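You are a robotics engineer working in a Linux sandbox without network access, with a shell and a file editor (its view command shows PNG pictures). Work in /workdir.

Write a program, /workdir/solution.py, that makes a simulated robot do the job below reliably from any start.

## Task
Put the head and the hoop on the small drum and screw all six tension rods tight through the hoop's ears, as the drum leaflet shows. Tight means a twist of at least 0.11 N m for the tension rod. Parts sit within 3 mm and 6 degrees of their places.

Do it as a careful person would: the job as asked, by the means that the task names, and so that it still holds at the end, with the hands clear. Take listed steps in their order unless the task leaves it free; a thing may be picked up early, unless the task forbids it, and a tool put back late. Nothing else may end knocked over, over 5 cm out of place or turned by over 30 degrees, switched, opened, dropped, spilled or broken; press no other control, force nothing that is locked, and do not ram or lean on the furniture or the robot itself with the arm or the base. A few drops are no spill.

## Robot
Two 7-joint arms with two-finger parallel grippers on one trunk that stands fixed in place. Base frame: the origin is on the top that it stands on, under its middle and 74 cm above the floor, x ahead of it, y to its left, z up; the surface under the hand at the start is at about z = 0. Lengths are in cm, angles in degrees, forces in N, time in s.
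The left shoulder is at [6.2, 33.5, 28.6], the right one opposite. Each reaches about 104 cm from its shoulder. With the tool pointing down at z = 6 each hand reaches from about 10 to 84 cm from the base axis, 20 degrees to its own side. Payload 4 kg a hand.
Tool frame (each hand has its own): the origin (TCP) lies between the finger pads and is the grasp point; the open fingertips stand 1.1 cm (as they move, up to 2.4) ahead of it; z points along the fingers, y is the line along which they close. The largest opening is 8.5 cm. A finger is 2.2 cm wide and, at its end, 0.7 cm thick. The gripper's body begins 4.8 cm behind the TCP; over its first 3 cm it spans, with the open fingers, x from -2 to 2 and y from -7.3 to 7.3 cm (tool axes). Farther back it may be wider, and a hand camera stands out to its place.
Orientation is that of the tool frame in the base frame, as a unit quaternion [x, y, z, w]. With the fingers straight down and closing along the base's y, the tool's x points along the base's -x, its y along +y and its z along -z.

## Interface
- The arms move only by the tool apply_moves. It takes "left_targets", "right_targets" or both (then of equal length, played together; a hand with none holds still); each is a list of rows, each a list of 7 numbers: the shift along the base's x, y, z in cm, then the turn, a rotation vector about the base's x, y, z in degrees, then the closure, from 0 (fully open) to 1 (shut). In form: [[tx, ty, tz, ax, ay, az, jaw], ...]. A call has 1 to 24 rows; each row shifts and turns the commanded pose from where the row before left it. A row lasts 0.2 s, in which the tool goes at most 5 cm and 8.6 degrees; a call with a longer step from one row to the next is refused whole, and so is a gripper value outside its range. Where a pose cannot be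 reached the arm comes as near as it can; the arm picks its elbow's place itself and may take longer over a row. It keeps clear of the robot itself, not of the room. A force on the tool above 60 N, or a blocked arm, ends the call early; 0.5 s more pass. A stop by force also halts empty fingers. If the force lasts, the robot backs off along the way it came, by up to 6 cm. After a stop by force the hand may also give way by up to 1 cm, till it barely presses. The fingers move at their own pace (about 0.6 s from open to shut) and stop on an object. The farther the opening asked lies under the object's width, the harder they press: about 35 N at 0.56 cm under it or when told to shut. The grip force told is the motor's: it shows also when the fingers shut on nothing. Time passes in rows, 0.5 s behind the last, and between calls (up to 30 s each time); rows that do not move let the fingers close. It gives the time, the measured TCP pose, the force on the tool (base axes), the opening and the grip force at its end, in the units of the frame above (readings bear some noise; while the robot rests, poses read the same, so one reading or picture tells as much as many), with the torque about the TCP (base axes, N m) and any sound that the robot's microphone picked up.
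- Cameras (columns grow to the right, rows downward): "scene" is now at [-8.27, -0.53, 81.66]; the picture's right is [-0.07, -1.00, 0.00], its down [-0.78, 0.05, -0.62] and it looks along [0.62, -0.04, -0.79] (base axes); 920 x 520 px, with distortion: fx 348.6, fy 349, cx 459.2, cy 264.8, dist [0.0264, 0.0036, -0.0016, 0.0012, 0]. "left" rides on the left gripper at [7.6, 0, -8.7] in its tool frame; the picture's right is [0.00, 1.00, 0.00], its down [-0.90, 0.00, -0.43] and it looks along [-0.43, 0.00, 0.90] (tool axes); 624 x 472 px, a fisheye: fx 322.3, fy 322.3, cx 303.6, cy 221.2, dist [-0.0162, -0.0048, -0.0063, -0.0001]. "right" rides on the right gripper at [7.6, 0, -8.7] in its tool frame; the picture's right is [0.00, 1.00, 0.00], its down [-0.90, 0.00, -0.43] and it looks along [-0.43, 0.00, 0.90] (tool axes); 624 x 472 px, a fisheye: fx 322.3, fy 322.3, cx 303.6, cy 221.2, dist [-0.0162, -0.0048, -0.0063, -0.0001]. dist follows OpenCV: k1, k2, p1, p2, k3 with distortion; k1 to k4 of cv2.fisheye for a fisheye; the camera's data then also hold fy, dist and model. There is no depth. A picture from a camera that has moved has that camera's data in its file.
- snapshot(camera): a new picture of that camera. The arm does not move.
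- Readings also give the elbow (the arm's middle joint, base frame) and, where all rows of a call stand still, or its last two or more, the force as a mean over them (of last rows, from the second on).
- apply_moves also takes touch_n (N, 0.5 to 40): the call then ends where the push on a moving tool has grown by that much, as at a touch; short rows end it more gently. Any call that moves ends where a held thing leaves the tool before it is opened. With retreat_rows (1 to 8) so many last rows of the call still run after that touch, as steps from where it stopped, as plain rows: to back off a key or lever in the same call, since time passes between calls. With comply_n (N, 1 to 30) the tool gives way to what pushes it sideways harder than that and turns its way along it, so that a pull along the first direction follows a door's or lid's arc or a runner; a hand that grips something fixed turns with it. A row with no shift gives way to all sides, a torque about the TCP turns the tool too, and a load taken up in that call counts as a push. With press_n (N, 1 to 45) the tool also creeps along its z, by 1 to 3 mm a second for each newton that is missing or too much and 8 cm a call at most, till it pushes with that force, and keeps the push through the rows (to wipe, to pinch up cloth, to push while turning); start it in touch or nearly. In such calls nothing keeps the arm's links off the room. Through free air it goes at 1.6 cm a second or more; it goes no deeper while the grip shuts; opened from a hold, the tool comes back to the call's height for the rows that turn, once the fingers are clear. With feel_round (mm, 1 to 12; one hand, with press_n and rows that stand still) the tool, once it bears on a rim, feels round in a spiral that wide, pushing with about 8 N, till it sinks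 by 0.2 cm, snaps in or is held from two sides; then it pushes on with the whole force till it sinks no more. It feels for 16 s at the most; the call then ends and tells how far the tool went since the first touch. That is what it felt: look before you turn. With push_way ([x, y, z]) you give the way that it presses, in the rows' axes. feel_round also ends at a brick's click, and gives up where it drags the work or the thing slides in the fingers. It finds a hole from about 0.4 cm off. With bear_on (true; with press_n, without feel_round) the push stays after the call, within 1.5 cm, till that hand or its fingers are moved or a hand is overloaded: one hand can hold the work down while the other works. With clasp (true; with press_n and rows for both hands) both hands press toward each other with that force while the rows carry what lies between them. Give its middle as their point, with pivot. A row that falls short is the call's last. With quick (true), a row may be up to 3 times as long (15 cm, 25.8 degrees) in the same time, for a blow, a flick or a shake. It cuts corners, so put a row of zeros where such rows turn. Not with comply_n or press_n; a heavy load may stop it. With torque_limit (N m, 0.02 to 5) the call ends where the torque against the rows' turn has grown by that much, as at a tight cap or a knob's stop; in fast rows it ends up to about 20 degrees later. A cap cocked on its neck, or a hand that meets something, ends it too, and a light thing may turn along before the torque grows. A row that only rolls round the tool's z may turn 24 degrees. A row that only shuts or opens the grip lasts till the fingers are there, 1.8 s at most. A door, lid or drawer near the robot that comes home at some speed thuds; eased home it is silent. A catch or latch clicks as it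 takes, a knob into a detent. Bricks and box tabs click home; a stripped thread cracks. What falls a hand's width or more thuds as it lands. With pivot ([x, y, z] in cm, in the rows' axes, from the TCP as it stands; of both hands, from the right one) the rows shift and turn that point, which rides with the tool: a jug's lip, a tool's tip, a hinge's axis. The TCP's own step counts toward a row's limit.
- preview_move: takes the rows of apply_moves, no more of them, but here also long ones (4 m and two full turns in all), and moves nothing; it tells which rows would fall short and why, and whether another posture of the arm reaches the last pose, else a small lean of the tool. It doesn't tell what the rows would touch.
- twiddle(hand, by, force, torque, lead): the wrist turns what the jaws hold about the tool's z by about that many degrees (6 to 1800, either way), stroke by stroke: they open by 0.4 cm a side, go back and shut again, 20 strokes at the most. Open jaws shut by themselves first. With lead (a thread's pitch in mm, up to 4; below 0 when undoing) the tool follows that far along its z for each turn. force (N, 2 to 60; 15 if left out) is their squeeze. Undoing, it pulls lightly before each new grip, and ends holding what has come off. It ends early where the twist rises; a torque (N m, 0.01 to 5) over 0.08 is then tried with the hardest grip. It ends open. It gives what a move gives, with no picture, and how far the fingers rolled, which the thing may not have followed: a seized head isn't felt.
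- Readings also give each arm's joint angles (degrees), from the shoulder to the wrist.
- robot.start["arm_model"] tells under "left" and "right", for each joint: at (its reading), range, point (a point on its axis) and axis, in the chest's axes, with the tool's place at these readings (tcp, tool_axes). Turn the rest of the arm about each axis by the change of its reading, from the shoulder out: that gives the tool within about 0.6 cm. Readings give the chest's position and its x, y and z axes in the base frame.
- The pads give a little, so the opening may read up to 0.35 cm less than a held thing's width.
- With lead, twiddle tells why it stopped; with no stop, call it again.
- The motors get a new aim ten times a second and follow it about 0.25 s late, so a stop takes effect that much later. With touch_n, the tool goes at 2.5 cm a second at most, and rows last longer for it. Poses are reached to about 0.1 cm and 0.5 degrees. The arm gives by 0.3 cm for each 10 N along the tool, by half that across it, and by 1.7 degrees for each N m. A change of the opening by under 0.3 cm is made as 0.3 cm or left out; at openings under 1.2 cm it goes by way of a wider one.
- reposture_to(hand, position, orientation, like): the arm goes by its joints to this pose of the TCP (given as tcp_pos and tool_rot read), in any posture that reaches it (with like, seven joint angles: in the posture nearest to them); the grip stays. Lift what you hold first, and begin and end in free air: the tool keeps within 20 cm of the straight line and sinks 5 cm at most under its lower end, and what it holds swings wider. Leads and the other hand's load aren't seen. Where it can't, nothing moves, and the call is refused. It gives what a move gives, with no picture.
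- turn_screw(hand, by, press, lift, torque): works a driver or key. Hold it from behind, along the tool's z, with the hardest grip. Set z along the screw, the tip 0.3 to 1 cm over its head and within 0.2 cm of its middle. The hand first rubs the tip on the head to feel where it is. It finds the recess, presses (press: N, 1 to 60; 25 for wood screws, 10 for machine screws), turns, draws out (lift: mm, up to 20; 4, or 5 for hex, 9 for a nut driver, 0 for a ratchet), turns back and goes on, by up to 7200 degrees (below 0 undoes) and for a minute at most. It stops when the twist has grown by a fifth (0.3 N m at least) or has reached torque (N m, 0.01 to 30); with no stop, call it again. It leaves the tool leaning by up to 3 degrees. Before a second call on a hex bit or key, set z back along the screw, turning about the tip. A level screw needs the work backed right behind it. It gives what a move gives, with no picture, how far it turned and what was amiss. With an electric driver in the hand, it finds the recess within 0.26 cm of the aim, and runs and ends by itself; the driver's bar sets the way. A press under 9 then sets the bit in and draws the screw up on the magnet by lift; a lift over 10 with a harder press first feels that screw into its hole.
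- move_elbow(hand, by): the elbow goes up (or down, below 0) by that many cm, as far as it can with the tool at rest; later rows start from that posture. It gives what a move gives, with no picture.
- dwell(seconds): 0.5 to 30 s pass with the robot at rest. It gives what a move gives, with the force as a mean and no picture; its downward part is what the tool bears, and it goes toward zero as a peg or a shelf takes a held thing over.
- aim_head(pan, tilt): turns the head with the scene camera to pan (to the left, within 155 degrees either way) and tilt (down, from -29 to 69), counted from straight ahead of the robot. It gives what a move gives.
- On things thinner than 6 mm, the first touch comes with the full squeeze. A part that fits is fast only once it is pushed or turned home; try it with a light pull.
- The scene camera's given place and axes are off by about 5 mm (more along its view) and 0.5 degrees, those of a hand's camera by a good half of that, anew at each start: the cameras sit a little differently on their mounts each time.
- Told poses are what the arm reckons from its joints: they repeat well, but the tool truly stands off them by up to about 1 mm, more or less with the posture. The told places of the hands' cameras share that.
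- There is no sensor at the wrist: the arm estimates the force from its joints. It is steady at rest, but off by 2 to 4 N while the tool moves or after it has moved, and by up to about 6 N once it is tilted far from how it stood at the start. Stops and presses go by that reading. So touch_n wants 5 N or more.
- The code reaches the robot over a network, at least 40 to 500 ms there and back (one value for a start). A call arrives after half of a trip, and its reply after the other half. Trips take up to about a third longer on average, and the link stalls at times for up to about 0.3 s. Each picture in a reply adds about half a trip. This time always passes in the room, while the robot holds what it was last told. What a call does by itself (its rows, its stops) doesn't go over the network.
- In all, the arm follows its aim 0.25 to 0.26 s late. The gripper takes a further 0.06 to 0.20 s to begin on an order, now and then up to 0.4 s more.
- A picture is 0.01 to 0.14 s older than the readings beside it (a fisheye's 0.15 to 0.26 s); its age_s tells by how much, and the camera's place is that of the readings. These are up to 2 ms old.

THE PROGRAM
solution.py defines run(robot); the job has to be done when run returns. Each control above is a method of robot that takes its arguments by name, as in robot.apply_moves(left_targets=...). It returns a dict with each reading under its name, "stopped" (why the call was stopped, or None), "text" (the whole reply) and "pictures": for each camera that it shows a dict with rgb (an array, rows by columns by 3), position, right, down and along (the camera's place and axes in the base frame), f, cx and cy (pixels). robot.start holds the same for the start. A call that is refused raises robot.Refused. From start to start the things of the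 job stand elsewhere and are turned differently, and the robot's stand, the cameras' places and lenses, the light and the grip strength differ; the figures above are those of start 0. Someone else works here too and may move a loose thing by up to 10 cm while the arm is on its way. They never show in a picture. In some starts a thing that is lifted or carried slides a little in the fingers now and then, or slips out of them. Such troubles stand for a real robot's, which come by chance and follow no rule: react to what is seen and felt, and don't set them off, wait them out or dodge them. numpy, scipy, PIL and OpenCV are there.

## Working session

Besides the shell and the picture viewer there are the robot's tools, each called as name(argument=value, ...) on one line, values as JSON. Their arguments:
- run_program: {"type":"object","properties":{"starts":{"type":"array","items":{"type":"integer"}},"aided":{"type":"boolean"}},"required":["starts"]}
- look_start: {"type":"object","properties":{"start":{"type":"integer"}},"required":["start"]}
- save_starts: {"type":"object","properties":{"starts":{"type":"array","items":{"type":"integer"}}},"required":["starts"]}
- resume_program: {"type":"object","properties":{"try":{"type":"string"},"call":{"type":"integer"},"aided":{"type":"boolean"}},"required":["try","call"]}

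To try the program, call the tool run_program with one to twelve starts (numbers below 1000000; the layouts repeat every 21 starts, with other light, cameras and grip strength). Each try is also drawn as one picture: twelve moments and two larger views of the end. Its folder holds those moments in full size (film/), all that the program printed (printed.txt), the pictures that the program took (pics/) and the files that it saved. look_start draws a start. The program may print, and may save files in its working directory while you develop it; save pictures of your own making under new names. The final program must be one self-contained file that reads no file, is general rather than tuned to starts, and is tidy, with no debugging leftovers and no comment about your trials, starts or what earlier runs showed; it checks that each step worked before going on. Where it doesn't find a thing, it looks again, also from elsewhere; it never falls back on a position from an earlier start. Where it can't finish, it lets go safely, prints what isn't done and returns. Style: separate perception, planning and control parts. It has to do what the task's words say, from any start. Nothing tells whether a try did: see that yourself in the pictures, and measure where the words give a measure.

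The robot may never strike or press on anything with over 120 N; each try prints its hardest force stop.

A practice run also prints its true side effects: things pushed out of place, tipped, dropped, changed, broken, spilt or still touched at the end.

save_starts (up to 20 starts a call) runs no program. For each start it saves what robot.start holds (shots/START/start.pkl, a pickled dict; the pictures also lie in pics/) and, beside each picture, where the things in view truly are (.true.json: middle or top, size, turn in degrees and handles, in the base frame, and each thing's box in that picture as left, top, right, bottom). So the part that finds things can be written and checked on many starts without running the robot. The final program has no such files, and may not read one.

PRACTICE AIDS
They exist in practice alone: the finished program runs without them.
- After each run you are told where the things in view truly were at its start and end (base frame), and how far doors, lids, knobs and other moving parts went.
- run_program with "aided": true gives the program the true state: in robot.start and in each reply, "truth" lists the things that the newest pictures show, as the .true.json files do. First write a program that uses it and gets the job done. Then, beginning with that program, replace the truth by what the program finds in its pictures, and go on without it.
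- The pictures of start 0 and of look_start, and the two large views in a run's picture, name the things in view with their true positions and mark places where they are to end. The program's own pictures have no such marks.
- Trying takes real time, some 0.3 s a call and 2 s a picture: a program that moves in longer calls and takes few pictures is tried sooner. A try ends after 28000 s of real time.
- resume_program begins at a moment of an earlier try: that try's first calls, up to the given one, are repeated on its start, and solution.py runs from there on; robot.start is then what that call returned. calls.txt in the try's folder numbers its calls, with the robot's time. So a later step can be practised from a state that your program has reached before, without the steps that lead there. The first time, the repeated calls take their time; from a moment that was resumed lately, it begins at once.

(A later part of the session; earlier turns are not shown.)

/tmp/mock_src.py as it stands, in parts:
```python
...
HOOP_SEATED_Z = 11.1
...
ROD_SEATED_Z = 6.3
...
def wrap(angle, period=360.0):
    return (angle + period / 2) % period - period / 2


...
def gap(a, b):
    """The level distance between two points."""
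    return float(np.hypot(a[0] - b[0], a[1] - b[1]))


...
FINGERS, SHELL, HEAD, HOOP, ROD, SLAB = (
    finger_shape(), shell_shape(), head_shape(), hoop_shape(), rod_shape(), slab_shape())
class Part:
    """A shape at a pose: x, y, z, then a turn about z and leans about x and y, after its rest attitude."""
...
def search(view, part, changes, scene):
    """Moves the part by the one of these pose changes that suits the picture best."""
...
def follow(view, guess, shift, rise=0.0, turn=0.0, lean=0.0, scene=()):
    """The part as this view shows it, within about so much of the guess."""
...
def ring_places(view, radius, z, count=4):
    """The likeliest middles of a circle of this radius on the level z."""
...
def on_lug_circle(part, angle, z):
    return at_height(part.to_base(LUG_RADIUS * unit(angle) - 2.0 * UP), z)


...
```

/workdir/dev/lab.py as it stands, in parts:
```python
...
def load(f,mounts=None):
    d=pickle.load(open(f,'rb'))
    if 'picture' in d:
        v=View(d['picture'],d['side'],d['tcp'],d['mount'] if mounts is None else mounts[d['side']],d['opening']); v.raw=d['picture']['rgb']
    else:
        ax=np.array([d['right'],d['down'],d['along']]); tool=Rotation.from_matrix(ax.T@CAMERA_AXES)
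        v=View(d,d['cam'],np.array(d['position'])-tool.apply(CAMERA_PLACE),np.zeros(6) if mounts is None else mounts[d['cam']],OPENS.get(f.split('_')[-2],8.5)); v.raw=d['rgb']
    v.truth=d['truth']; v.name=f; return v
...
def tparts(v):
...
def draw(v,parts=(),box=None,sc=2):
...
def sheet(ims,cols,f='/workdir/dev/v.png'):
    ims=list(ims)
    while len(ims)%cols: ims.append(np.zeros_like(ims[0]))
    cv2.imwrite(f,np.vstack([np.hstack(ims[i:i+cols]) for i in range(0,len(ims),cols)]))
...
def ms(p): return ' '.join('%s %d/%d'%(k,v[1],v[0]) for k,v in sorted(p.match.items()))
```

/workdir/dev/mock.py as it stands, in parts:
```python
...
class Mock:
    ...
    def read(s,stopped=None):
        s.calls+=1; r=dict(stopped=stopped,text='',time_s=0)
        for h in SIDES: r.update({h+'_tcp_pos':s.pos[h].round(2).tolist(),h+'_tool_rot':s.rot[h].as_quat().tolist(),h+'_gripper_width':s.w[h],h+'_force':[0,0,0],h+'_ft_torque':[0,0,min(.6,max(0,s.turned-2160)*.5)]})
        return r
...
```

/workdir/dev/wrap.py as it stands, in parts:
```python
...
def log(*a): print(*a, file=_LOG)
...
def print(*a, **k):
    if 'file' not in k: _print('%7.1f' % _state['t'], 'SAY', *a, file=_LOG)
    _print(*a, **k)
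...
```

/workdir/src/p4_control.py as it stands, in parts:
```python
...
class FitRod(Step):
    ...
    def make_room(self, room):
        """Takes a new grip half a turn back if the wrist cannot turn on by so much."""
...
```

View /workdir/runs/018_start23/room.png

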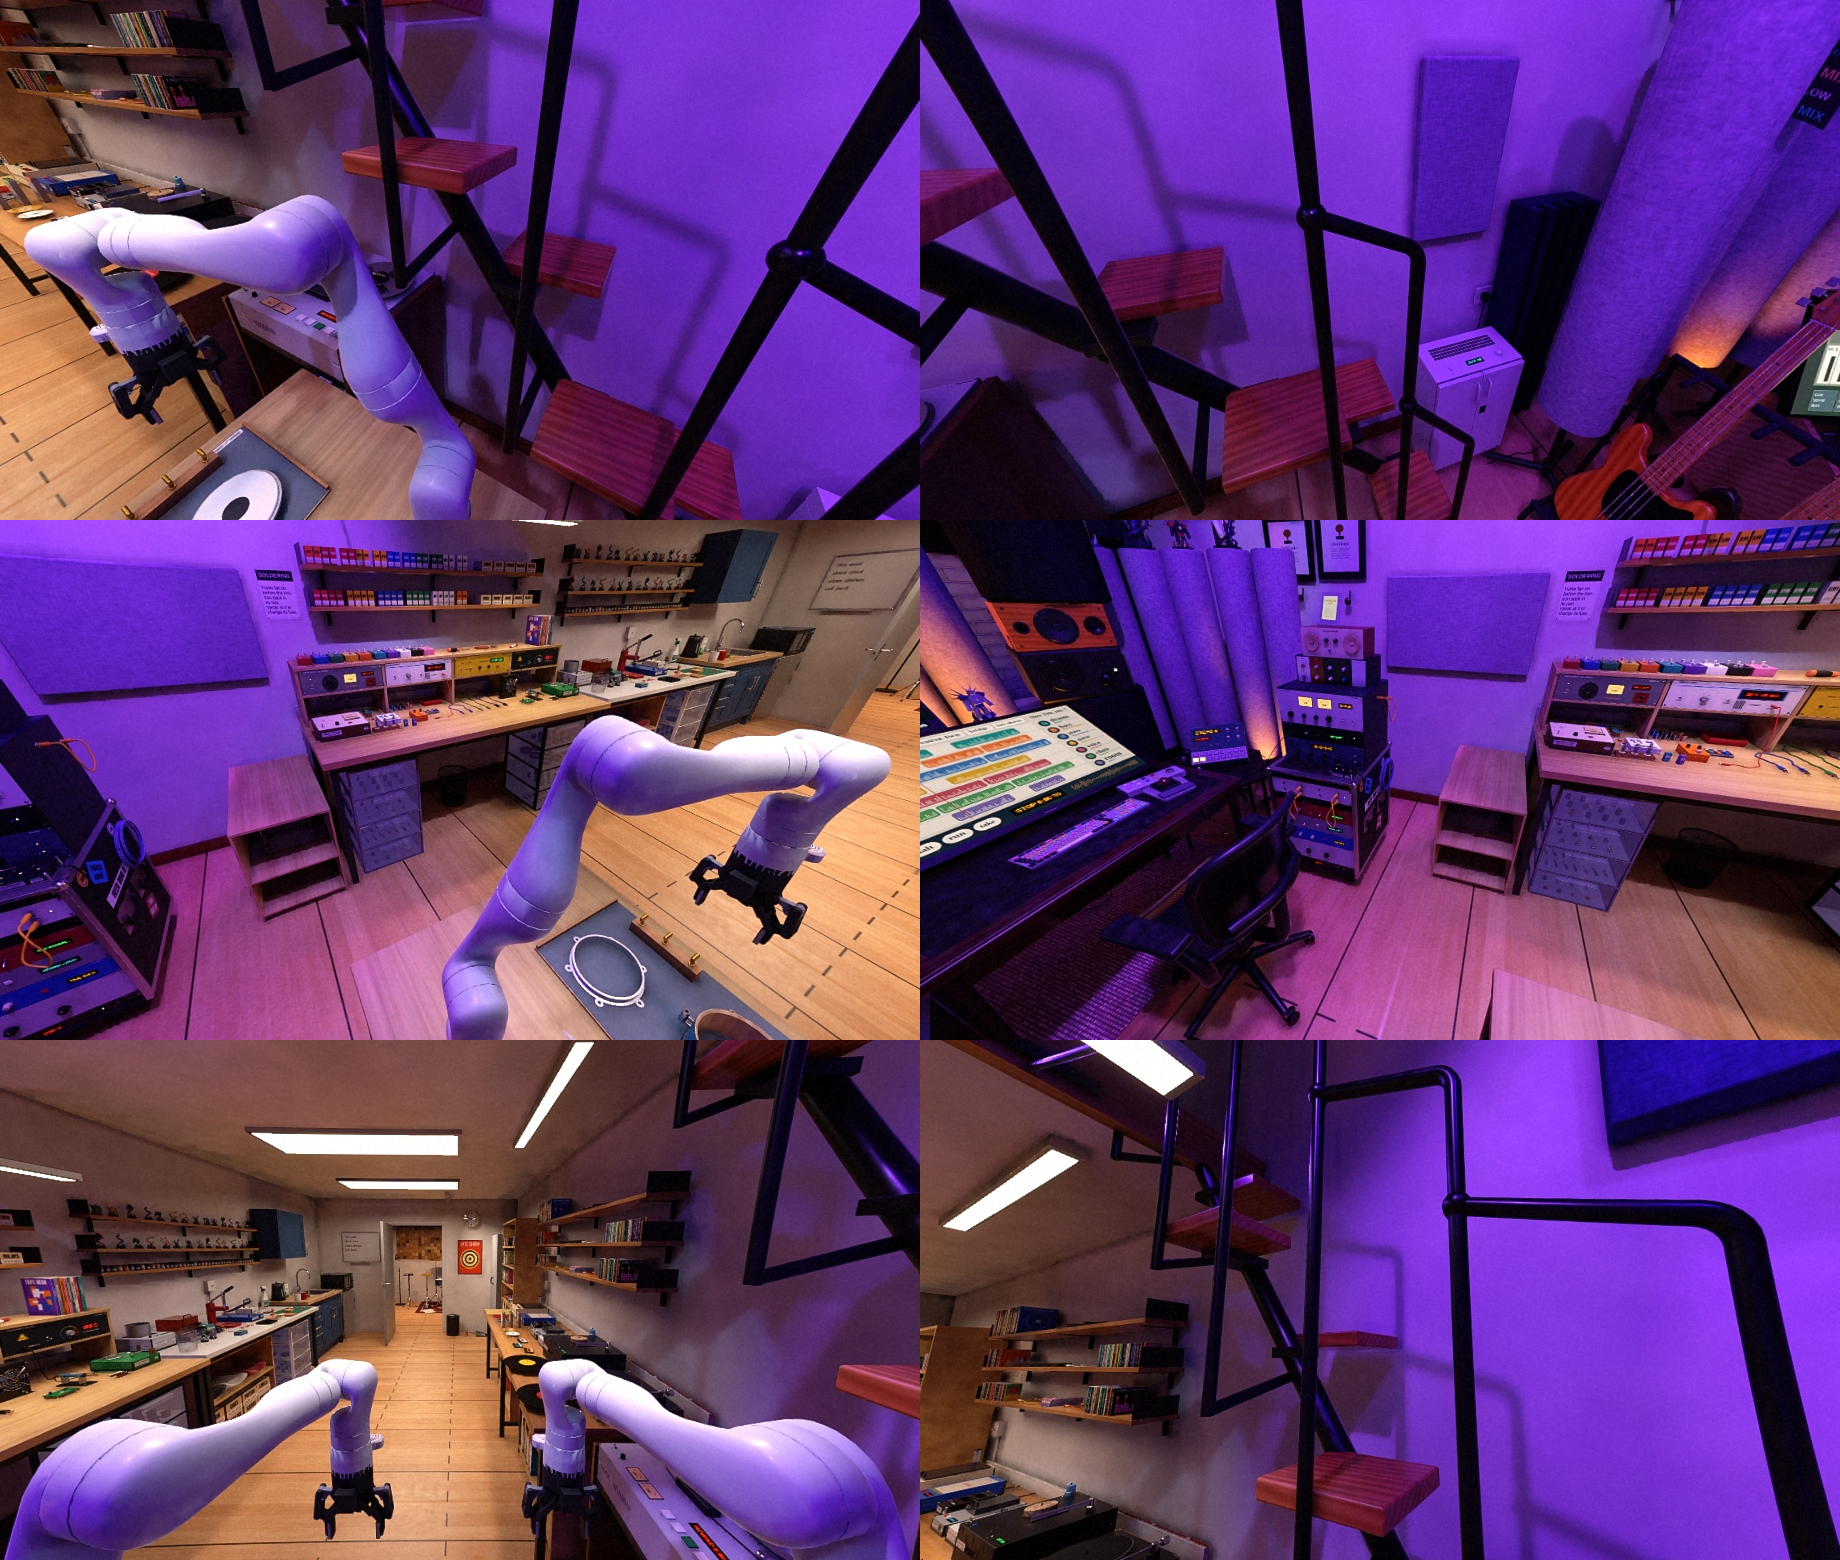

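```bash
cd /workdir && cat > dev/elbow.py <<'EOF'
import re,sys,glob,collections
for run in sys.argv[1:]:
    L=open(run+'/log.txt').read().split('\n'); ty=[float(l.split('[')[1].split()[1]) for l in L if 'CAL' in l][0]
    w=collections.OrderedDict()
    for l in L:
        m=re.match(r'\s*[\d.]+ (\S+) right .* E \[(.*)\]',l)
        if m:
            e=eval(m[2]); k='.'.join(m[1].split('.')[:2])
            if k not in w or e[1]<w[k][1]: w[k]=e
    print(run[-11:],'tray y %.1f'%ty,' '.join('%s:%d,%d'%(k[-14:],e[0],e[1]) for k,e in w.items() if e[1]<-28))
EOF
python3 dev/elbow.py runs/017_*; python3 - <<'EOF'
import pickle,glob,numpy as np
for f in sorted(glob.glob('/workdir/shots/*/start.pkl'),key=lambda f:int(f.split('/')[-2])):
    s=pickle.load(open(f,'rb')); print(f.split('/')[-2],s['right_elbow'],end='; ')
print()
p=pickle.load(open('/workdir/runs/018_start23/room_-60_30.pkl','rb'))
for u,v in ((403,283),(388,150),(510,450),(545,150),(660,500),(795,258),(345,160),(470,185)):
    r=np.array(p['right'])*(u-p['cx'])/p['f']+np.array(p['down'])*(v-p['cy'])/p['f']+np.array(p['along'])
    o=np.array(p['position']); print((u,v),[np.round(o+r*(y-o[1])/r[1],0) for y in (-55,-60)])
print(s['arm_model']['right'])
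EOF
```

```text
017_start11 tray y -1.5 TakePosture:22,-29 sureShell.find:22,-29 sureShell.park:23,-31 HeadOn.pick_up:29,-51 n.set_on_shell:29,-39 utHeadOn.check:23,-31 HoopOn.pick_up:23,-31 FitRod.pick_up:23,-31 itRod.screw_in:30,-29 Rod.look_again:21,-30 pect.find_drum:27,-31 Withdraw:27,-31 Withdraw.park:22,-30
017_start22 tray y -11.5 TakePosture:22,-29 sureShell.find:22,-29 sureShell.park:22,-34 MeasureShell:27,-31 HeadOn.pick_up:28,-54 n.set_on_shell:27,-42 utHeadOn.check:22,-34 HoopOn.pick_up:22,-34 FitRod.pick_up:22,-34 itRod.screw_in:28,-33 Rod.look_again:23,-31 pect.find_drum:22,-32 Withdraw:27,-31 Withdraw.park:23,-31
017_start23 tray y 8.5 TakePosture:22,-29 sureShell.find:22,-29 HeadOn.pick_up:29,-46 recover.rise:20,-44 Withdraw:20,-44
017_start24 tray y 8.5 TakePosture:22,-29 sureShell.find:22,-29 HeadOn.pick_up:31,-46 n.set_on_shell:31,-34 pect.find_drum:26,-34
017_start26 tray y 8.5 TakePosture:22,-29 sureShell.find:22,-29 HeadOn.pick_up:27,-46 recover.rise:20,-43 n.set_on_shell:31,-34 recover:17,-30 Rod.look_again:27,-34 pect.find_drum:27,-35 Withdraw:17,-30
017_start28 tray y -6.5 TakePosture:22,-29 sureShell.find:22,-29 sureShell.park:18,-33 MeasureShell:26,-30 HeadOn.pick_up:25,-54 n.set_on_shell:25,-42 utHeadOn.check:18,-34 HoopOn.pick_up:18,-34 FitRod.pick_up:18,-34 FitRod.set_in:14,-29 itRod.screw_in:28,-33 pect.find_drum:18,-30 Withdraw.park:18,-30
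/017_start4 tray y -6.5 TakePosture:22,-29 sureShell.find:22,-29 sureShell.park:18,-33 MeasureShell:25,-30 HeadOn.pick_up:25,-54 n.set_on_shell:25,-42 utHeadOn.check:18,-34 HoopOn.pick_up:18,-34 FitRod.pick_up:18,-34 FitRod.set_in:14,-29 itRod.screw_in:28,-33 Rod.look_again:18,-32 pect.find_drum:16,-29 Withdraw:27,-29 Withdraw.park:16,-30
/017_start9 tray y -1.5 TakePosture:22,-29 sureShell.find:22,-29 sureShell.park:23,-31 HeadOn.pick_up:29,-51 n.set_on_shell:29,-39 utHeadOn.check:23,-31 HoopOn.pick_up:23,-31 FitRod.pick_up:23,-31 itRod.screw_in:30,-29 pect.find_drum:27,-34 Withdraw:17,-29 Withdraw.park:23,-31
0 [22.22, -48.81, 64.09]; 1 [7.49, -49.9, 67.09]; 2 [19.5, -34.21, 68.4]; 3 [10.09, -33.11, 70.48]; 4 [14.3, -50.22, 66.11]; 5 [21.29, -43.1, 66.5]; 6 [18.78, -30.8, 68.62]; 7 [18.61, -27.6, 68.41]; 8 [23.6, -48.19, 63.71]; 9 [17.41, -51.28, 64.69]; 10 [25.31, -26.81, 65.5]; 11 [22.98, -52.39, 61.8]; 12 [19.71, -48.4, 65.29]; 13 [21.4, -51.61, 63.09]; 14 [22.22, -26.39, 66.92]; 15 [20.4, -56.5, 60.5]; 17 [14.81, -51.3, 65.48]; 18 [18.01, -50.57, 64.91]; 19 [15.0, -37.01, 69.49]; 
(403, 283) [array([ 30., -55.,  45.]), array([ 35., -60.,  41.])]
(388, 150) [array([ 30., -55.,  73.]), array([ 35., -60.,  72.])]
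(510, 450) [array([  2., -55.,   7.]), array([  3., -60.,  -2.])]
(545, 150) [array([  2., -55.,  76.]), array([  4., -60.,  75.])]
(660, 500) [array([-28., -55.,  15.]), array([-30., -60.,   8.])]
(795, 258) [array([-27., -55.,  67.]), array([-29., -60.,  65.])]
(345, 160) [array([ 42., -55.,  70.]), array([ 48., -60.,  69.])]
(470, 185) [array([ 14., -55.,  69.]), array([ 17., -60.,  68.])]
{'at': [-19.37, 14.12, -51.66, 81.85, 11.0, 89.19, 148.45], 'range': [[-175.0, 175.0], [-126.0, 126.0], [-175.0, 175.0], [2.0, 145.0], [-175.0, 175.0], [-117.0, 117.0], [-175.0, 175.0]], 'point': [[6.0, -33.0, -12.83], [5.82, -33.51, 0.0], [10.45, -35.81, 20.41], [14.97, -36.98, 40.93], [32.4, -25.53, 40.79], [41.42, -19.97, 40.66], [41.43, -19.93, 23.92]], 'axis': [[0.0, 0.0, 1.0], [0.3317, 0.9434, 0.0], [-0.2302, 0.0809, -0.9698], [-0.5119, 0.8375, 0.1914], [-0.8519, -0.5235, 0.0124], [-0.5236, 0.852, 0.0007], [-0.0011, -0.0015, 1.0]], 'slides': [False, False, False, False, False, False, False], 'tcp': [41.44, -19.91, 9.71], 'tool_axes': [[-1.0, -0.0004, -0.0011], [-0.0004, 1.0, 0.0015], [0.0011, 0.0015, -1.0]]}
```

```bash
cd /workdir && cat > dev/tw3.py <<'EOF'
import re,sys,numpy as np
for run in sys.argv[1:]:
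    L=open(run+'/log.txt').read().split('\n'); print('==',run)
    rods=[]; cur=None
    for i,l in enumerate(L):
        m=re.match(r'\s*[\d.]+ (\S+) (left|right) (\d+) (.*)P \[.*\] A (\S+) .* T \[(.*)\] w (\S+)',l)
        if m and 'into_lug' in m[1] and (cur is None or cur['s']): cur=dict(side=m[2],free=[],s=[],w=None); rods.append(cur)
        if cur is None: continue
        if m:
            t=eval(m[6])[2]; w=float(m[7])
            if m[1].endswith('screw_in.turn') and '0.35' in m[4]: cur['free'].append(t); cur['w']=w
            elif m[1].endswith('screw_in.turn'): cur['s'].append('[%d]'%(100*t)+('w%d'%round(100*(w-cur['w'])) if w!=cur['w'] else ''))
            elif m[1].endswith('is_tight.turn'): cur['s'].append('%d'%round(100*t)+('w%d'%round(100*(w-cur['w'])) if w!=cur['w'] else ''))
            elif 'is_tight.make_room.shut' in m[1]: cur['s'].append('R')
        if 'LOOK' in l and 'is_tight' in l:
            f=re.search(r'hoop \[(.*?)\].*yaw (\S+)',L[i+1]); y=float(f[1].split()[3])
            if 'y' in cur and cur['s'] and not cur['s'][-1].startswith('|'): cur['s'].append('|%.1f/%.1f|'%(cur['y']-y,cur['t']-y+float(f[2])))
            cur['y']=y; cur['t']=y-float(f[2])
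        if 'SAY' in l: cur['s'].append('SAY')
    for r in rods: print(r['side'][0],'free %d..%d..%d'%tuple(100*np.percentile(r['free'],[0,50,100])),' '.join(r['s'][:26]))
EOF
python3 dev/tw3.py runs/017_start{4,9,11,22,24,26,28}
```

```text
== runs/017_start4Traceback (most recent call last):
  File "/workdir/dev/tw3.py", line 12, in <module>
    elif m[1].endswith('screw_in.turn'): cur['s'].append('[%d]'%(100*t)+('w%d'%round(100*(w-cur['w'])) if w!=cur['w'] else ''))
                                                                                          ~^~~~~~~~~
TypeError: unsupported operand type(s) for -: 'float' and 'NoneType'
```

```bash
cd /workdir && sed -i "s/if m\[1\].endswith('screw_in.turn') and/if m[1].endswith('screw_in.turn') and '0.35' not in m[4] and '0.4' not in m[4] and '0.3' not in m[4]: continue\n            if m[1].endswith('screw_in.turn') and/" dev/tw3.py && python3 dev/tw3.py runs/017_start{4,9,11,22,24,26,28}
```

```text
== runs/017_start4
l free -20..-4..5 [4] 8 7 27w4 39w4 |0.5/0.0| 42w4 48w8 50w8 53w12 |1.2/1.1|
r free -14..-3..10 [13] 33 47w4 46w4 57w8 |0.7/1.0|
l free -20..-10..8 [22] 22 22 23 24 |0.6/0.0| 26 30 52w4 61w4 |0.7/1.1| 63w8 65w12 65w15 64w19 |0.1/0.0| [60]w31 R SAY |0.2/0.0| 9 18 44w4 43w4 |0.1/1.0| 47w8
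r free -19..-10..8 [8] 15 29w4 48w4 58w8 |0.3/1.0| R |0.0/0.0| 55w12 44w12 51w15 48w19 |0.3/-0.0| 49w23 50w27 52w31 51w35 |0.1/0.0| [56]w97 |3.7/3.9| 37w97 40w97 43w101 43w105 |0.0/0.0| [-9]w-82
l free -17..-10..-1 [14] SAY |6.6/0.0| 3 14 14 17 |0.0/0.0| 39w4 50w4 53w4 57w8 |0.4/0.9| 58w12 59w15 64w19 66w23 |0.0/-0.1| [56]w58 R SAY |11.1/10.1| 28 46w4 58w4 66w8
r free -25..-13..-1 [8] 16 35w4 45w4 48w8 |0.3/1.0| 46w12 41w15 51w19 51w19 |0.7/0.0| SAY
== runs/017_start9
l free -15..2..20 [9] 17 23 35 53w3 |0.9/0.9|
r free -35..-12..6 -13 -17 -12 -13 -15 |-0.0/-0.0| -1 4 -2 -2 2 |-0.0/0.1| [0] |0.2/0.0| 10 27 34w3 43w3 |1.1/1.0|
l free -5..3..13 [20] 21 29 38 56 |1.3/2.0|
r free -36..-11..-1 -7 -12 -10 -10 |0.1/0.1| -16 -10 -14 -14 -12 |0.0/0.0| [-7] |0.1/0.1| -8 -13 -5 -5w3 |0.7/1.0| 20w3 25w3 32w3 42w3 |2.3/2.1|
l free -8..3..14 [22] 22 41 43w3 70w3 |0.5/0.0| 65w3 71w3 67w3 65w3 |3.2/4.0|
r free -37..-13..9 10 11 8 1 4 |0.1/-0.0| 6 2 9 4 -1 |0.2/0.0| [9] |-0.5/-0.1| 7 29 51w3 63w3 |0.2/0.1| R |0.5/-0.1| 51w3 57w3 61w8 67w8 |1.7/2.1|
== runs/017_start11
l free 6..14..23 [31] 24 34 38 55w4 |0.7/-0.0| 53w4 59w4 70w7 73w11 |1.5/2.0|
r free -15..3..14 [24] 25 35w4 48w4 63w4 |0.9/1.1|
l free -6..11..24 [26] 27 27 31 47w4 |0.5/0.1| 47w4 54w4 62w7 63w11 |1.5/1.0|
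r free -7..11..28 SAY [54]w4 |6.0/-0.0| 62w7 63w11 69w15 58w19 |0.1/-0.0| R SAY |-0.2/-0.0| 39 50w4 52w4 61w7 |0.7/1.1| 63w11 74w11 81w15 66w19 |0.4/-0.0| 69w23 53w27 59w35 52w35 |0.5/1.0|
l free 0..8..28 12 15 19 19 15 |-3.1/0.0| [21] |4.9/-0.0| SAY |0.4/0.0| 51 46 42 48w4 |0.4/1.0| 64w4 84w4 85w7 80w11 |0.2/-0.1| 82w15 82w19 89w23 82w27 |-0.0/-0.0| [69]w98
r free -1..14..22 [35] 36 54w4 63w4 59w7 |0.7/-0.0| 67w11 70w15 70w19 72w23 |0.1/0.0| 85w27 75w31 74w35 80w39 |1.0/1.0| SAY SAY
== runs/017_start22
l free -9..0..6 [22] 18 43 54w4 52w4 |1.0/1.0|
r free -1..16..22 [35] 22 31 51w4 69w4 |1.0/0.0|
l free -6..-1..8 [21] 10 19 41w4 55w4 |1.6/2.1|
r free -8..3..28 4 9 13 17 16 |0.1/0.1| [40] |-0.3/-0.1| 41 53 42w4 53w4 |1.0/1.1|
l free -16..-2..15 [22] 14 37 58w4 67w4 |0.3/1.0| 78w7 62w11 62w15 76w19 |0.2/-0.1| 74w19 75w23 85w27 75w31 |0.4/1.0| [84]w42 R SAY |0.8/1.0| 26 20 12 36 |0.0/-0.0| 33
r free -2..13..24 16 22 20 13 18 |-0.1/-0.0| 12 19 13 14 4 |-0.1/-0.1| [13] |0.1/1.0| 14 2 45w4 56w4 |0.6/-0.0| 76w7 75w7 79w11 84w15 |1.0/1.0| SAY SAY
== runs/017_start24
l free 1..11..19 [28] 31 39w4 48w4 47w4 |0.8/-0.0|
r free -4..10..19 [12] 16 27w4 46w4 53w4 |0.2/-0.1| 39w8 57w12 47w17 43w21 |0.2/-0.1| 55w25 29w27 63w31 48w35 |1.3/0.0|
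l free -7..9..15 9 12 4 2 5 |-0.0/-0.0| [31] |0.1/0.0| 38 54w4 71w4 81w8 |-0.0/-0.0| 84w12 83w17 81w21 86w25 |0.2/1.0| 85w27 72w31 60w31 69w35 |0.9/0.0|
r free -12..1..11 [31] 26 35w4 45w4 43w4 |0.7/1.0| 54w8 64w12 60w17 58w21 |0.1/0.0| 59w25 54w25 49w27 62w31 |0.6/1.0| [65]w52 R SAY |0.5/-0.1| 42 58w4 60w8 54w12 |-0.1/1.0| 51w17
l free -18..0..17 [6] 4 11 34w4 35w8 |0.2/0.1| 36w12 36w17 43w21 49w25 |0.0/-0.1| R SAY |-0.1/1.0| 21w4 50w4 54w8 42w12 |0.4/-0.1| 44w17 47w21 43w25 42w27 |0.0/0.0| 50w31 44w35
r free -18..-2..7 [25] 30 18 54w4 70w4 |0.5/1.0| R |0.1/0.0| 54w12 47w12 53w17 42w21 |-0.1/0.0| 36w25 61w27 60w31 50w35 |0.4/-0.0| [59]w105 |0.2/1.0| 50w109 58w109 42w111 56w115 |0.1/-0.0| [32]w88
== runs/017_start26
l free -5..10..18 11 10 0 13 0 |0.0/0.0| [14] |0.2/-0.0| 14 32 46w4 63w4 |1.0/1.1|
r free -10..4..16 [7] 16 11 12 6 |0.1/-0.0| 12 2 -7 16 |0.0/0.0| 5 21 19 1 |-0.2/-0.0| [16] R |0.1/0.1| 14 41 56w4 62w4 |0.5/-0.1| [67]w8 |3.6/19.1|
l free -1..10..19 [21] R 34 26 34 32w4 |1.1/1.0|
r free -18..-4..12 [11] 31 37w4 37w4 57w4 |1.5/2.0|
l free 1..9..25 [35] R 29 19 22 18 |-0.3/-0.1| 24 48w4 60w4 75w4 |0.6/1.0| 67w4 79w8 82w12 78w17 |0.9/1.0|
r free -27..-6..6 -16 -17 -8 -11 -5 |0.4/-0.0| [21] |-0.2/-0.1| 12 40w4 45w4 50w4 |0.7/1.1| R |-0.3/-1.0| 67w8 55w12 77w17 51w19 |0.1/-0.0| 43w24 77w28 62w32 64w36 |-3.3/1.1| [53]w8
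== runs/017_start28
l free -10..12..38 -7 -10 -6 -11 -3 |0.1/0.1| [33] |0.3/-0.1| 31 30 45 59 |0.7/1.0|
r free -16..-10..18 -10 -2 2 -11 1 |-0.0/-0.0| -8 0 1 4 6 |-0.1/-0.1| [15] |-0.3/0.0| 11 25 51w4 53w4 |1.3/1.0|
l free -7..9..24 24 25 24 27 21 |-0.1/-0.1| 9 13 13 10 4 |-0.1/-0.1| [28] |1.3/1.0| 27 31 53 67 |1.7/2.0|
r free -22..-6..8 3 10 14 -3 -12 |0.0/-0.0| 9 2 7 -4 -8 |0.0/0.0| [-8] |0.6/1.0| 4 24 24 39w4 |1.4/1.0|
l free -13..10..28 [22] 18 35 44 58w4 |1.0/1.0|
r free -22..-9..22 [16] 14 49 56w4 73w4 |1.0/0.9| SAY SAY
```

```bash
cd /workdir && python3 - <<'EOF'
import re,glob,numpy as np,collections
for run in sorted(glob.glob('runs/017_*')):
    R=[]
    for l in open(run+'/log.txt'):
        m=re.match(r'\s*[\d.]+ (\S+) (left|right) (\d+) (.*)P \[.*\] A (\S+) .* T \[(.*)\] w (\S+)',l)
        if m and ('FitRod' in m[1] or 'turn' in m[1] or 'make_room' in m[1] or 'recover' in m[1]): R.append((m[1],m[2],m[4],eval(m[6])[2],float(m[7])))
    W=collections.Counter(); rel=collections.defaultdict(list); slow=[]
    for a,b in zip(R,R[1:]):
        if b[0].endswith('screw_in.turn') and '0.35' in b[2]: W[a[1][0],a[4],b[4]]+=1
        if a[4]<2 and b[4]>3 and a[1]==b[1]:
            if '0.35' in a[2]: rel[a[1][0]].append((a[3],b[3]))
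            else: slow.append('%s%d>%d(w%d)'%(a[1][0],100*a[3],100*b[3],100*a[4]))
    print(run[9:],dict(W)); 
    for k,v in rel.items(): v=np.array(v); print('   ',k,'fast before %.2f+-%.2f after %.2f+-%.2f diff %.2f+-%.2f max %.2f'%(v[:,0].mean(),v[:,0].std(),v[:,1].mean(),v[:,1].std(),(v[:,0]-v[:,1]).mean(),(v[:,0]-v[:,1]).std(),(v[:,0]-v[:,1]).max()))
    print('   ',' '.join(slow))
EOF
```

```text
start11 {('l', 0.81, 0.81): 37, ('r', 0.81, 0.81): 39}
    l fast before 0.11+-0.08 after 0.09+-0.07 diff 0.03+-0.06 max 0.13
    r fast before 0.07+-0.09 after 0.02+-0.08 diff 0.05+-0.10 max 0.30
    l73>17(w92) r63>2(w85) l63>-2(w92) r57>6(w100) r48>8(w100) r73>9(w148) r57>-1(w152) r63>1(w104) l21>2(w81) l69>-2(w179) l61>6(w185) l72>18(w176) l59>13(w176) l72>21(w172) l53>-5(w176) l70>14(w164) l59>13(w168) r80>9(w120)
start22 {('l', 0.81, 0.81): 36, ('r', 0.81, 0.81): 42}
    l fast before -0.02+-0.07 after -0.02+-0.08 diff 0.00+-0.09 max 0.24
    r fast before 0.09+-0.10 after 0.05+-0.11 diff 0.04+-0.06 max 0.19
    l52>6(w85) r69>15(w85) l55>0(w85) r53>4(w85) l84>-3(w123) l57>0(w120) l78>-2(w92) r84>15(w96)
start23 {}
    
start24 {('l', 0.8, 0.8): 37, ('r', 0.8, 0.8): 39}
    l fast before 0.05+-0.08 after 0.04+-0.07 diff 0.01+-0.05 max 0.14
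    r fast before 0.02+-0.08 after 0.00+-0.09 diff 0.02+-0.10 max 0.24
    l47>-4(w84) r48>-11(w114) l69>13(w114) r65>-5(w132) r36>0(w124) r26>9(w185) l49>-7(w105) l50>17(w105) l10>9(w128) l55>3(w181) r70>6(w84) r14>-9(w0)
start26 {('l', 0.8, 0.8): 37, ('r', 0.8, 0.8): 40}
    l fast before 0.08+-0.06 after 0.08+-0.07 diff -0.01+-0.07 max 0.11
    r fast before -0.03+-0.09 after -0.06+-0.09 diff 0.03+-0.10 max 0.23
    l63>-6(w84) r16>-5(w80) r67>10(w88) r62>-1(w84) l21>9(w80) l32>15(w84) r56>-10(w84) l35>10(w80) l78>13(w97) r50>-7(w84) r53>-4(w88)
start28 {('l', 0.8, 0.8): 39, ('r', 0.8, 0.8): 43}
    l fast before 0.10+-0.09 after 0.07+-0.09 diff 0.02+-0.09 max 0.18
    r fast before -0.08+-0.09 after -0.09+-0.10 diff 0.01+-0.07 max 0.16
    l59>2(w80) r53>-15(w84) l67>11(w80) r39>-20(w84) l57>4(w84) r73>-8(w84)
start4 {('l', 0.82, 0.82): 35, ('r', 0.82, 0.82): 39, ('l', 0.86, 0.82): 1}
    l fast before -0.08+-0.07 after -0.09+-0.07 diff 0.00+-0.03 max 0.06
    r fast before -0.09+-0.07 after -0.11+-0.06 diff 0.02+-0.06 max 0.12
    l53>-7(w94) r56>-4(w90) l60>-1(w112) l50>-1(w112) l49>-7(w97) r57>-18(w90) r-9>-7(w0) r50>-18(w148) r53>-10(w86) l14>-5(w82) l56>-16(w140) l50>-9(w144) l55>-10(w144) l35>4(w82) r51>-16(w101)
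start9 {('l', 0.8, 0.8): 36, ('r', 0.8, 0.8): 45}
    l fast before 0.02+-0.07 after 0.01+-0.06 diff 0.00+-0.09 max 0.20
    r fast before -0.14+-0.12 after -0.15+-0.10 diff 0.01+-0.06 max 0.20
    l53>12(w83) r43>-24(w83) l56>-2(w80) r42>-33(w83) l65>3(w83) r63>-18(w83) r67>-19(w88)
```

```bash
cd /workdir && cat > dev/t3.py <<'EOF'
exec(open('/workdir/dev/lab.py').read())
fs=[f for r in ('9','26','22') for f in sorted(glob.glob('runs/017_start%s/*Inspect*overviews*.pkl'%r))[:6]]
ims=[]
for f in fs:
    v=load(f); T=tparts(v)
    if 'hoop' not in T: print(f[9:20],'no hoop'); continue
    places=ring_places(v,HOOP.radius,HOOP_SEATED_Z); d=[round(gap(p,T['hoop'].place),1) for p in places]
    p=follow(v,Part(HOOP,places[int(np.argmin(d))]),0.6,1.2,30); p=follow(v,p,0.3,0.5,2)
    rods=[Part(ROD,on_lug_circle(p,a,ROD_SEATED_Z),p.yaw) for a in range(0,360,60)]
    q=follow(v,T['hoop'],0.3,0.5,2,scene=T['rods'])
    print(f[9:20],v.tcp,d,'err',p.place-T['hoop'].place,'%.1f'%wrap(p.yaw-T['hoop'].yaw,60),ms(p),'|',ms(q),len(HOOP.points))
    ims.append(draw(v,[p],sc=1))
sheet(ims[:2]+ims[6:8],2)
EOF
python3 dev/t3.py
```

```text
start9/079_ [53.17 22.21 29.  ] [0.1, 15.7, 16.0, 69.6] err [-0.05 -0.04 -0.02] -0.4 ear 32/47 eye 6/62 flange 51/55 top 223/259 | ear 14/15 flange 41/41 top 187/214 541
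start9/080_ [ 53.17 -25.82  29.01] [1.7, 43.3, 57.0, 42.0] err [ 0.24 -0.71 -1.03] -2.1 ear 13/48 eye 40/70 flange 14/54 top 162/259 | ear 12/15 flange 41/41 top 148/204 541
start9/081_ [51.97 20.02 33.06] [1.4, 16.2, 69.2, 16.3] err [ 0.3   0.69 -0.89] -0.5 ear 14/56 eye 40/70 flange 20/54 top 166/259 | ear 13/13 flange 41/41 top 185/213 541
start9/082_ [ 51.97 -20.01  33.03] [1.0, 42.4, 25.6, 41.6] err [ 0.26 -0.46 -1.14] -15.1 ear 12/57 eye 22/72 flange 21/53 top 172/259 | ear 15/15 flange 42/44 top 187/212 541
start9/083_ [57.95 33.89 33.12] [0.0, 2.3, 6.4, 61.4] err [-0.08  0.01  0.05] -0.4 ear 33/47 eye 20/61 flange 48/57 top 183/259 | ear 7/8 flange 37/38 top 137/197 541
start9/084_ [ 57.97 -33.98  32.99] [0.1, 2.3, 46.3, 63.4] err [-0.12  0.11 -0.04] -0.2 ear 35/44 eye 21/71 flange 53/57 top 171/259 | ear 7/9 flange 40/40 top 123/192 541
start26/122 [55.71 31.96 28.93] [0.1, 16.0, 14.8, 25.0] err [ 0.03 -0.05 -0.03] 0.3 ear 38/48 eye 16/72 flange 50/53 top 210/259 | ear 15/16 flange 42/42 top 173/206 541
start26/123 [ 55.69 -15.96  28.95] [0.1, 43.9, 6.9, 43.3] err [-0.02 -0.   -0.02] 0.2 ear 39/49 eye 18/62 flange 43/54 top 184/259 | ear 13/13 flange 39/39 top 137/198 541
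start26/124 [52.03 20.12 32.98] [0.3, 20.5, 60.5, 23.2] err [ 0.02 -0.03  0.01] 0.1 ear 40/62 eye 21/89 flange 45/51 top 224/259 | ear 11/12 flange 41/46 top 187/218 541
start26/125 [ 52.03 -20.04  32.98] [0.1, 1.9, 61.6, 45.1] err [-0.03 -0.02 -0.04] 0.2 ear 42/49 eye 17/64 flange 48/56 top 190/259 | ear 11/11 flange 41/41 top 144/189 541
start26/126 [57.97 34.05 32.96] [0.0, 16.3, 69.0, 18.5] err [ 0.04 -0.02  0.01] 0.3 ear 33/51 eye 20/72 flange 52/54 top 207/259 | ear 11/14 flange 40/40 top 175/208 541
start26/127 [ 58.01 -34.04  32.99] [0.2, 2.6, 49.4, 8.3] err [ 0.05 -0.23  0.12] -0.2 ear 27/37 eye 26/54 flange 44/54 top 64/151 | ear 6/8 flange 29/38 top 51/91 541
start22/085 [52.59 12.55 28.97] [0.2, 71.2, 15.7, 17.8] err [0.04 0.04 0.04] -0.2 ear 36/49 eye 20/64 flange 49/54 top 195/259 | ear 15/18 flange 41/43 top 161/209 541
start22/086 [ 52.53 -35.51  29.04] [0.2, 42.8, 57.2, 43.7] err [-0.26  0.08 -0.08] -1.9 ear 18/46 eye 46/72 flange 52/54 top 191/259 | ear 9/12 flange 41/41 top 157/208 541
start22/087 [52.04 20.03 33.  ] [0.0, 2.3, 76.3, 7.3] err [ 0.04 -0.   -0.  ] 0.1 ear 29/47 eye 21/61 flange 42/56 top 173/259 | ear 10/13 flange 37/39 top 148/205 541
start22/088 [ 51.98 -20.02  33.  ] [0.2, 40.4, 39.8, 23.8] err [-0.14  0.   -0.02] 0.1 ear 48/60 eye 32/83 flange 46/50 top 231/259 | ear 15/15 flange 44/46 top 200/221 541
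start22/089 [58.05 34.05 32.99] [3.4, 0.0, 86.4, 84.3] err [0.11 0.16 0.11] -0.1 ear 28/44 eye 26/59 flange 52/59 top 169/259 | ear 7/10 flange 32/39 top 128/189 541
start22/090 [ 58.05 -34.01  33.01] [0.1, 44.5, 45.4, 43.1] err [-0.21  0.01 -0.07] 0.1 ear 32/39 eye 11/54 flange 42/48 top 156/205 | ear 11/11 flange 40/40 top 126/160 541
```

View /workdir/dev/v.png

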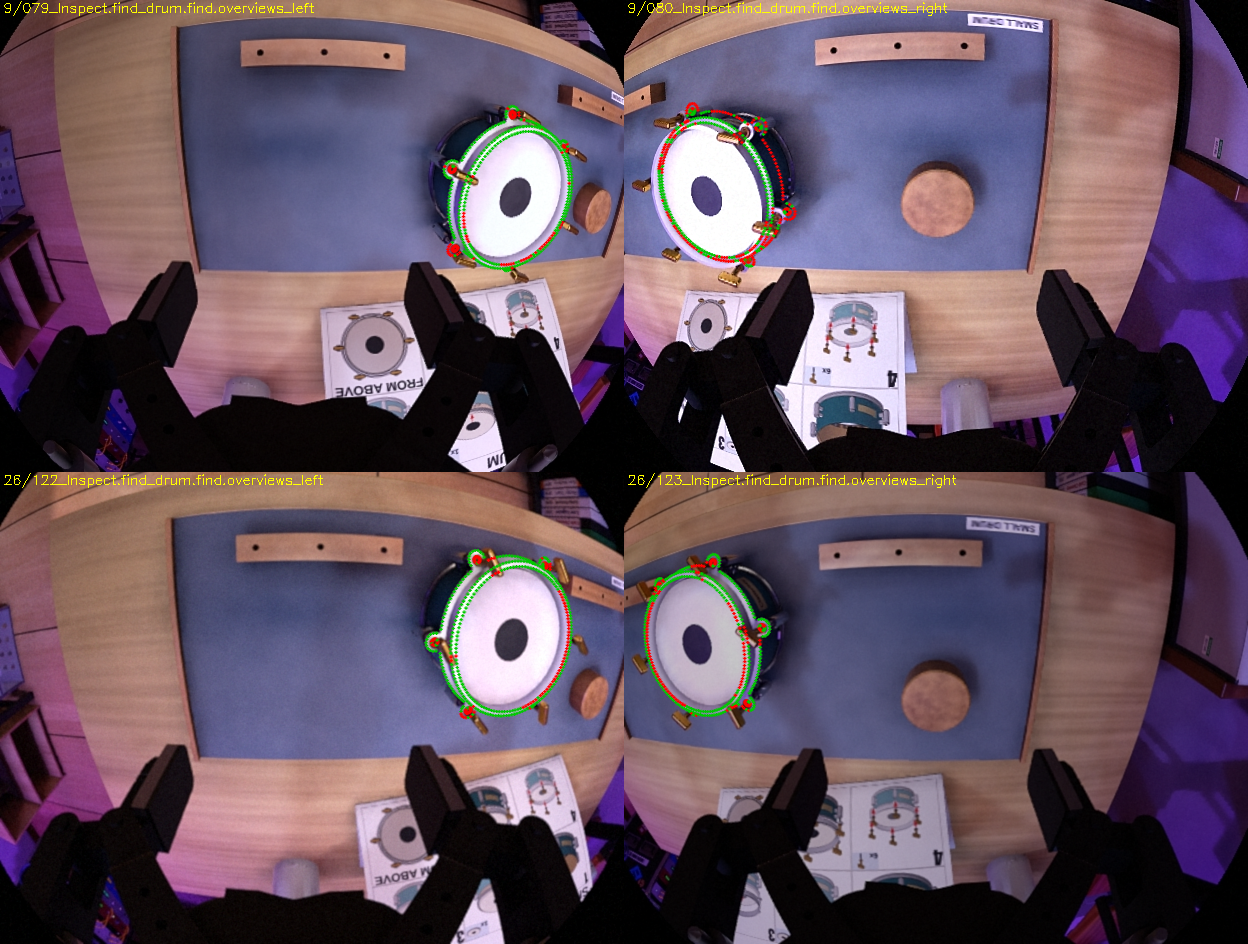

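```bash
cd /workdir/runs && grep -B7 "SAY.*fell short" 017_start28/log.txt | cut -c1-330; echo; grep -h "TEXT" 017_*/log.txt | sed 's/[0-9.]\+/#/g' | cut -c1-200 | sort | uniq -c | sort -rn | head -12; echo; grep -h "find_held_hoop" 017_*/log.txt | cut -c14-200 | awk 'NR%3==0'
```

```text
    OFF right [-0.09  0.    0.  ]
 1381.9 LOOK 81 Inspect.find_drum.find.overviews left [45.02 15.98 33.04]
    FIT find_ring 3.1s None
 1386.7 LOOK 82 Inspect.find_drum.find.overviews right [ 44.96 -16.04  32.99]
    FIT find_ring 0.3s 82 hoop [45.04 -6.44 11.12 20.65  0.    0.  ] ear 56/62 eye 43/87 flange 42/50 top 225/259 ERR [-0.06 -0.04 -0.03] yaw -0.3 tilt 0
 1389.8 Inspect.find_drum.look_down left 8  P [44.21, -3.0, 23.17] A 121.4 3.5 3.2 F [6.4, 16.6, 7.3] T [-2.98, 1.01, 0.67] w 8.5 J7 3.0 E [29.0, 25.0, 63.0]
    OFF left [0.85 0.66 0.37]
 1389.8 SAY Trouble while checking the finished drum: a hand fell short of its aim

    607     TEXT ['hardest press of base, trunk or arm so far: # N', 'stops so far: #']
     16     TEXT ['the right upper arm leant on something, up to # N', 'hardest press of base, trunk or arm so far: # N', 'stops so far: #']
      1     TEXT ['the right upper arm leant on something, up to # N']
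      1     TEXT ['the right tool went since the first touch: [-#, -#, -#]']
      1     TEXT ['the left tool went since the first touch: [#, -#, -#]']
      1     TEXT ['the left tool went since the first touch: [#, #, -#]']

held_hoop 0.2s 23 hoop [ 49.84  -1.26  12.56 -30.15  -0.75  -0.1 ] ear 18/22 eye 22/36 flange 25/28 top 89/119 ERR [ 0.04  0.12 -0.19] yaw -0.1 tilt 1
held_hoop 0.2s 23 hoop [ 50.01 -11.58  12.5   29.73  -0.91   0.78] ear 19/22 eye 29/37 flange 26/28 top 88/120 ERR [ 0.09  0.   -0.05] yaw -0.3 tilt 2
held_hoop 0.2s 23 hoop [49.82  8.51 12.56 30.19 -0.14  0.06] ear 20/22 eye 31/36 flange 26/27 top 70/107 ERR [ 0.02  0.   -0.09] yaw 0.2 tilt 0
held_hoop 0.2s 26 hoop [50.05  8.4  12.57 29.53  0.25  0.12] ear 19/22 eye 31/36 flange 26/28 top 79/119 ERR [0.05 0.   0.02] yaw -0.5 tilt 0
held_hoop 0.2s 23 hoop [44.86 -6.72 12.6  30.14  0.27 -0.99] ear 19/22 eye 23/36 flange 25/26 top 76/99 ERR [-0.02 -0.02  0.15] yaw 0.1 tilt 1
held_hoop 0.2s 23 hoop [ 44.92  -6.44  12.57 -30.16  -0.01  -0.11] ear 18/22 eye 20/36 flange 24/27 top 91/106 ERR [0.02 0.06 0.02] yaw -0.2 tilt 0
held_hoop 0.2s 23 hoop [49.97 -1.55 12.44 30.05 -0.98  0.3 ] ear 17/22 eye 22/36 flange 25/27 top 86/112 ERR [-0.03  0.03 -0.11] yaw 0.1 tilt 2
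```

```bash
cd /workdir/runs && for r in 017_start{4,9,11,22,24,26,28}; do echo $r; grep -A1 "into_lug" $r/log.txt | grep "into_lug" | awk '{print}' | sed -E "s/.*(left|right) [0-9]+ (\{[^}]*\}) P \[[^,]*, [^,]*, ([0-9.]*)\].*F (\[[^]]*\]).*/\1 \3/" | tr '\n' ';'; echo; grep -c seek_hole $r/log.txt;  grep "find_held_rod" $r/log.txt | sed -E 's/.*ERR (\[[^]]*\]).*tilt (.*)/\1\2/' | tr -s ' ' | tr '\n' ' '; echo; done
```

```text
017_start4
left 14.24;right 14.03;left 14.19;left 14.19;left 14.09;right 14.27;left 14.34;left 14.34;left 14.25;right 14.07;
0
[-0.05 -0.04 0. ]0 [-0.06 -0.01 0.06]1 [ 0.1 -0.05 0.12]0 [ 0.07 -0.08 0.07]0 [-0.07 -0.04 0.07]1 [-0.05 0.07 0.07]1 [ 0.04 0.04 -0. ]0 [-0. -0. -0.03]0 [0.03 0.02 0.04]0 [-0.03 -0.04 0.05]0 [ 0.02 -0.12 0.08]0 [ 0.02 -0.06 0.04]0 
017_start9
left 14.04;right 13.97;left 14.04;right 14.07;left 13.99;right 14.05;
0
[ 0.02 -0.04 -0.04]0 [ 0.02 -0.1 0. ]0 [-0.11 -0.03 0.09]0 [-0.1 0.02 -0.02]0 [-0.04 0.01 0. ]0 [-0.02 -0.03 0.07]0 [-0.05 -0.01 0.04]0 [-0.11 -0.05 0.08]0 [ 0.04 -0.06 -0.04]0 [ 0.01 -0.08 -0.06]0 [-0.06 0.09 -0.02]0 [-0.03 0.12 -0.03]0 
017_start11
left 14.35;right 13.94;left 14.01;right 14.19;right 14.19;right 14.13;left 14.36;right 14.43;
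0
[ 0. 0.05 -0.03]0 [-0.07 0.05 0.03]0 [-0. 0.02 0.06]0 [ 0. -0.03 0.01]0 [-0.1 -0.08 -0.21]0 [-0.02 -0.03 -0.11]0 [-0.01 0.05 -0.05]1 [ 0. -0.02 -0.01]0 [-0.08 0.13 0.05]1 [-0.05 0.12 0.02]1 [-0.05 -0.06 0.01]0 [-0.03 -0. 0.04]0 
017_start22
left 14.02;right 14.0;left 14.02;right 14.07;left 14.02;right 13.96;
0
[-0.02 -0.02 -0.07]1 [-0.04 -0.02 -0.05]0 [-0.04 0.04 0.05]0 [-0.01 0.1 0.02]0 [-0.07 0.03 0.02]1 [-0.07 0.08 -0.02]0 [-0.06 0.01 0.02]0 [-0.07 0.05 0. ]0 [-0.02 0.02 0.13]1 [-0.02 0.07 0.13]1 [-0.01 0.03 0.05]1 [-0.01 0.08 0.06]1 
017_start24
left 14.08;right 14.07;left 13.97;right 14.07;left 13.97;right 14.06;
0
[-0.07 -0.07 -0.07]0 [-0.04 -0.05 -0.1 ]0 [-0.02 -0. 0.07]1 [-0.06 0.02 0.04]1 [-0. -0.07 -0.06]0 [-0.06 -0.05 0.02]0 [-0.07 0.15 -0.07]1 [ 0.01 0.11 -0.11]1 [-0.08 -0.08 -0.05]0 [-0.08 -0.13 -0.1 ]0 [ 0.02 0.15 -0.09]1 [-0.02 0.13 -0.14]1 
017_start26
left 14.05;right 13.98;left 14.04;right 15.38;left 15.27;right 13.97;
0
[-0.03 -0.05 0.04]0 [ 0.02 -0.11 -0.03]0 [-0.01 0.04 -0.05]0 [ 0.04 0.03 -0.02]0 [ 0.04 -0.08 -0.02]0 [ 0.04 -0.02 0.07]0 [ 0.07 0.1 -0.06]1 [ 0.01 0.17 -0.19]1 [-0.01 -0.16 -0.15]2 [-0.1 -0.23 -0.24]2 [ 0.02 -0.07 0.08]0 [ 0.01 -0.06 0.08]0 
017_start28
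left 14.47;right 14.34;left 14.07;right 13.95;left 14.06;right 14.03;
0
[-0.07 -0.09 0.09]0 [ 0.02 -0.09 0.01]0 [-0.07 0.06 0.06]0 [-0.02 0.07 0.06]0 [ 0. -0.17 -0.04]0 [-0.04 -0.07 -0. ]0 [0.04 0.04 0.1 ]0 [0.01 0.04 0.1 ]0 [-0.05 -0.03 0.06]0 [-0.06 -0.01 0.09]0 [-0.01 0.01 0.18]0 [0.01 0. 0.12]0 
```

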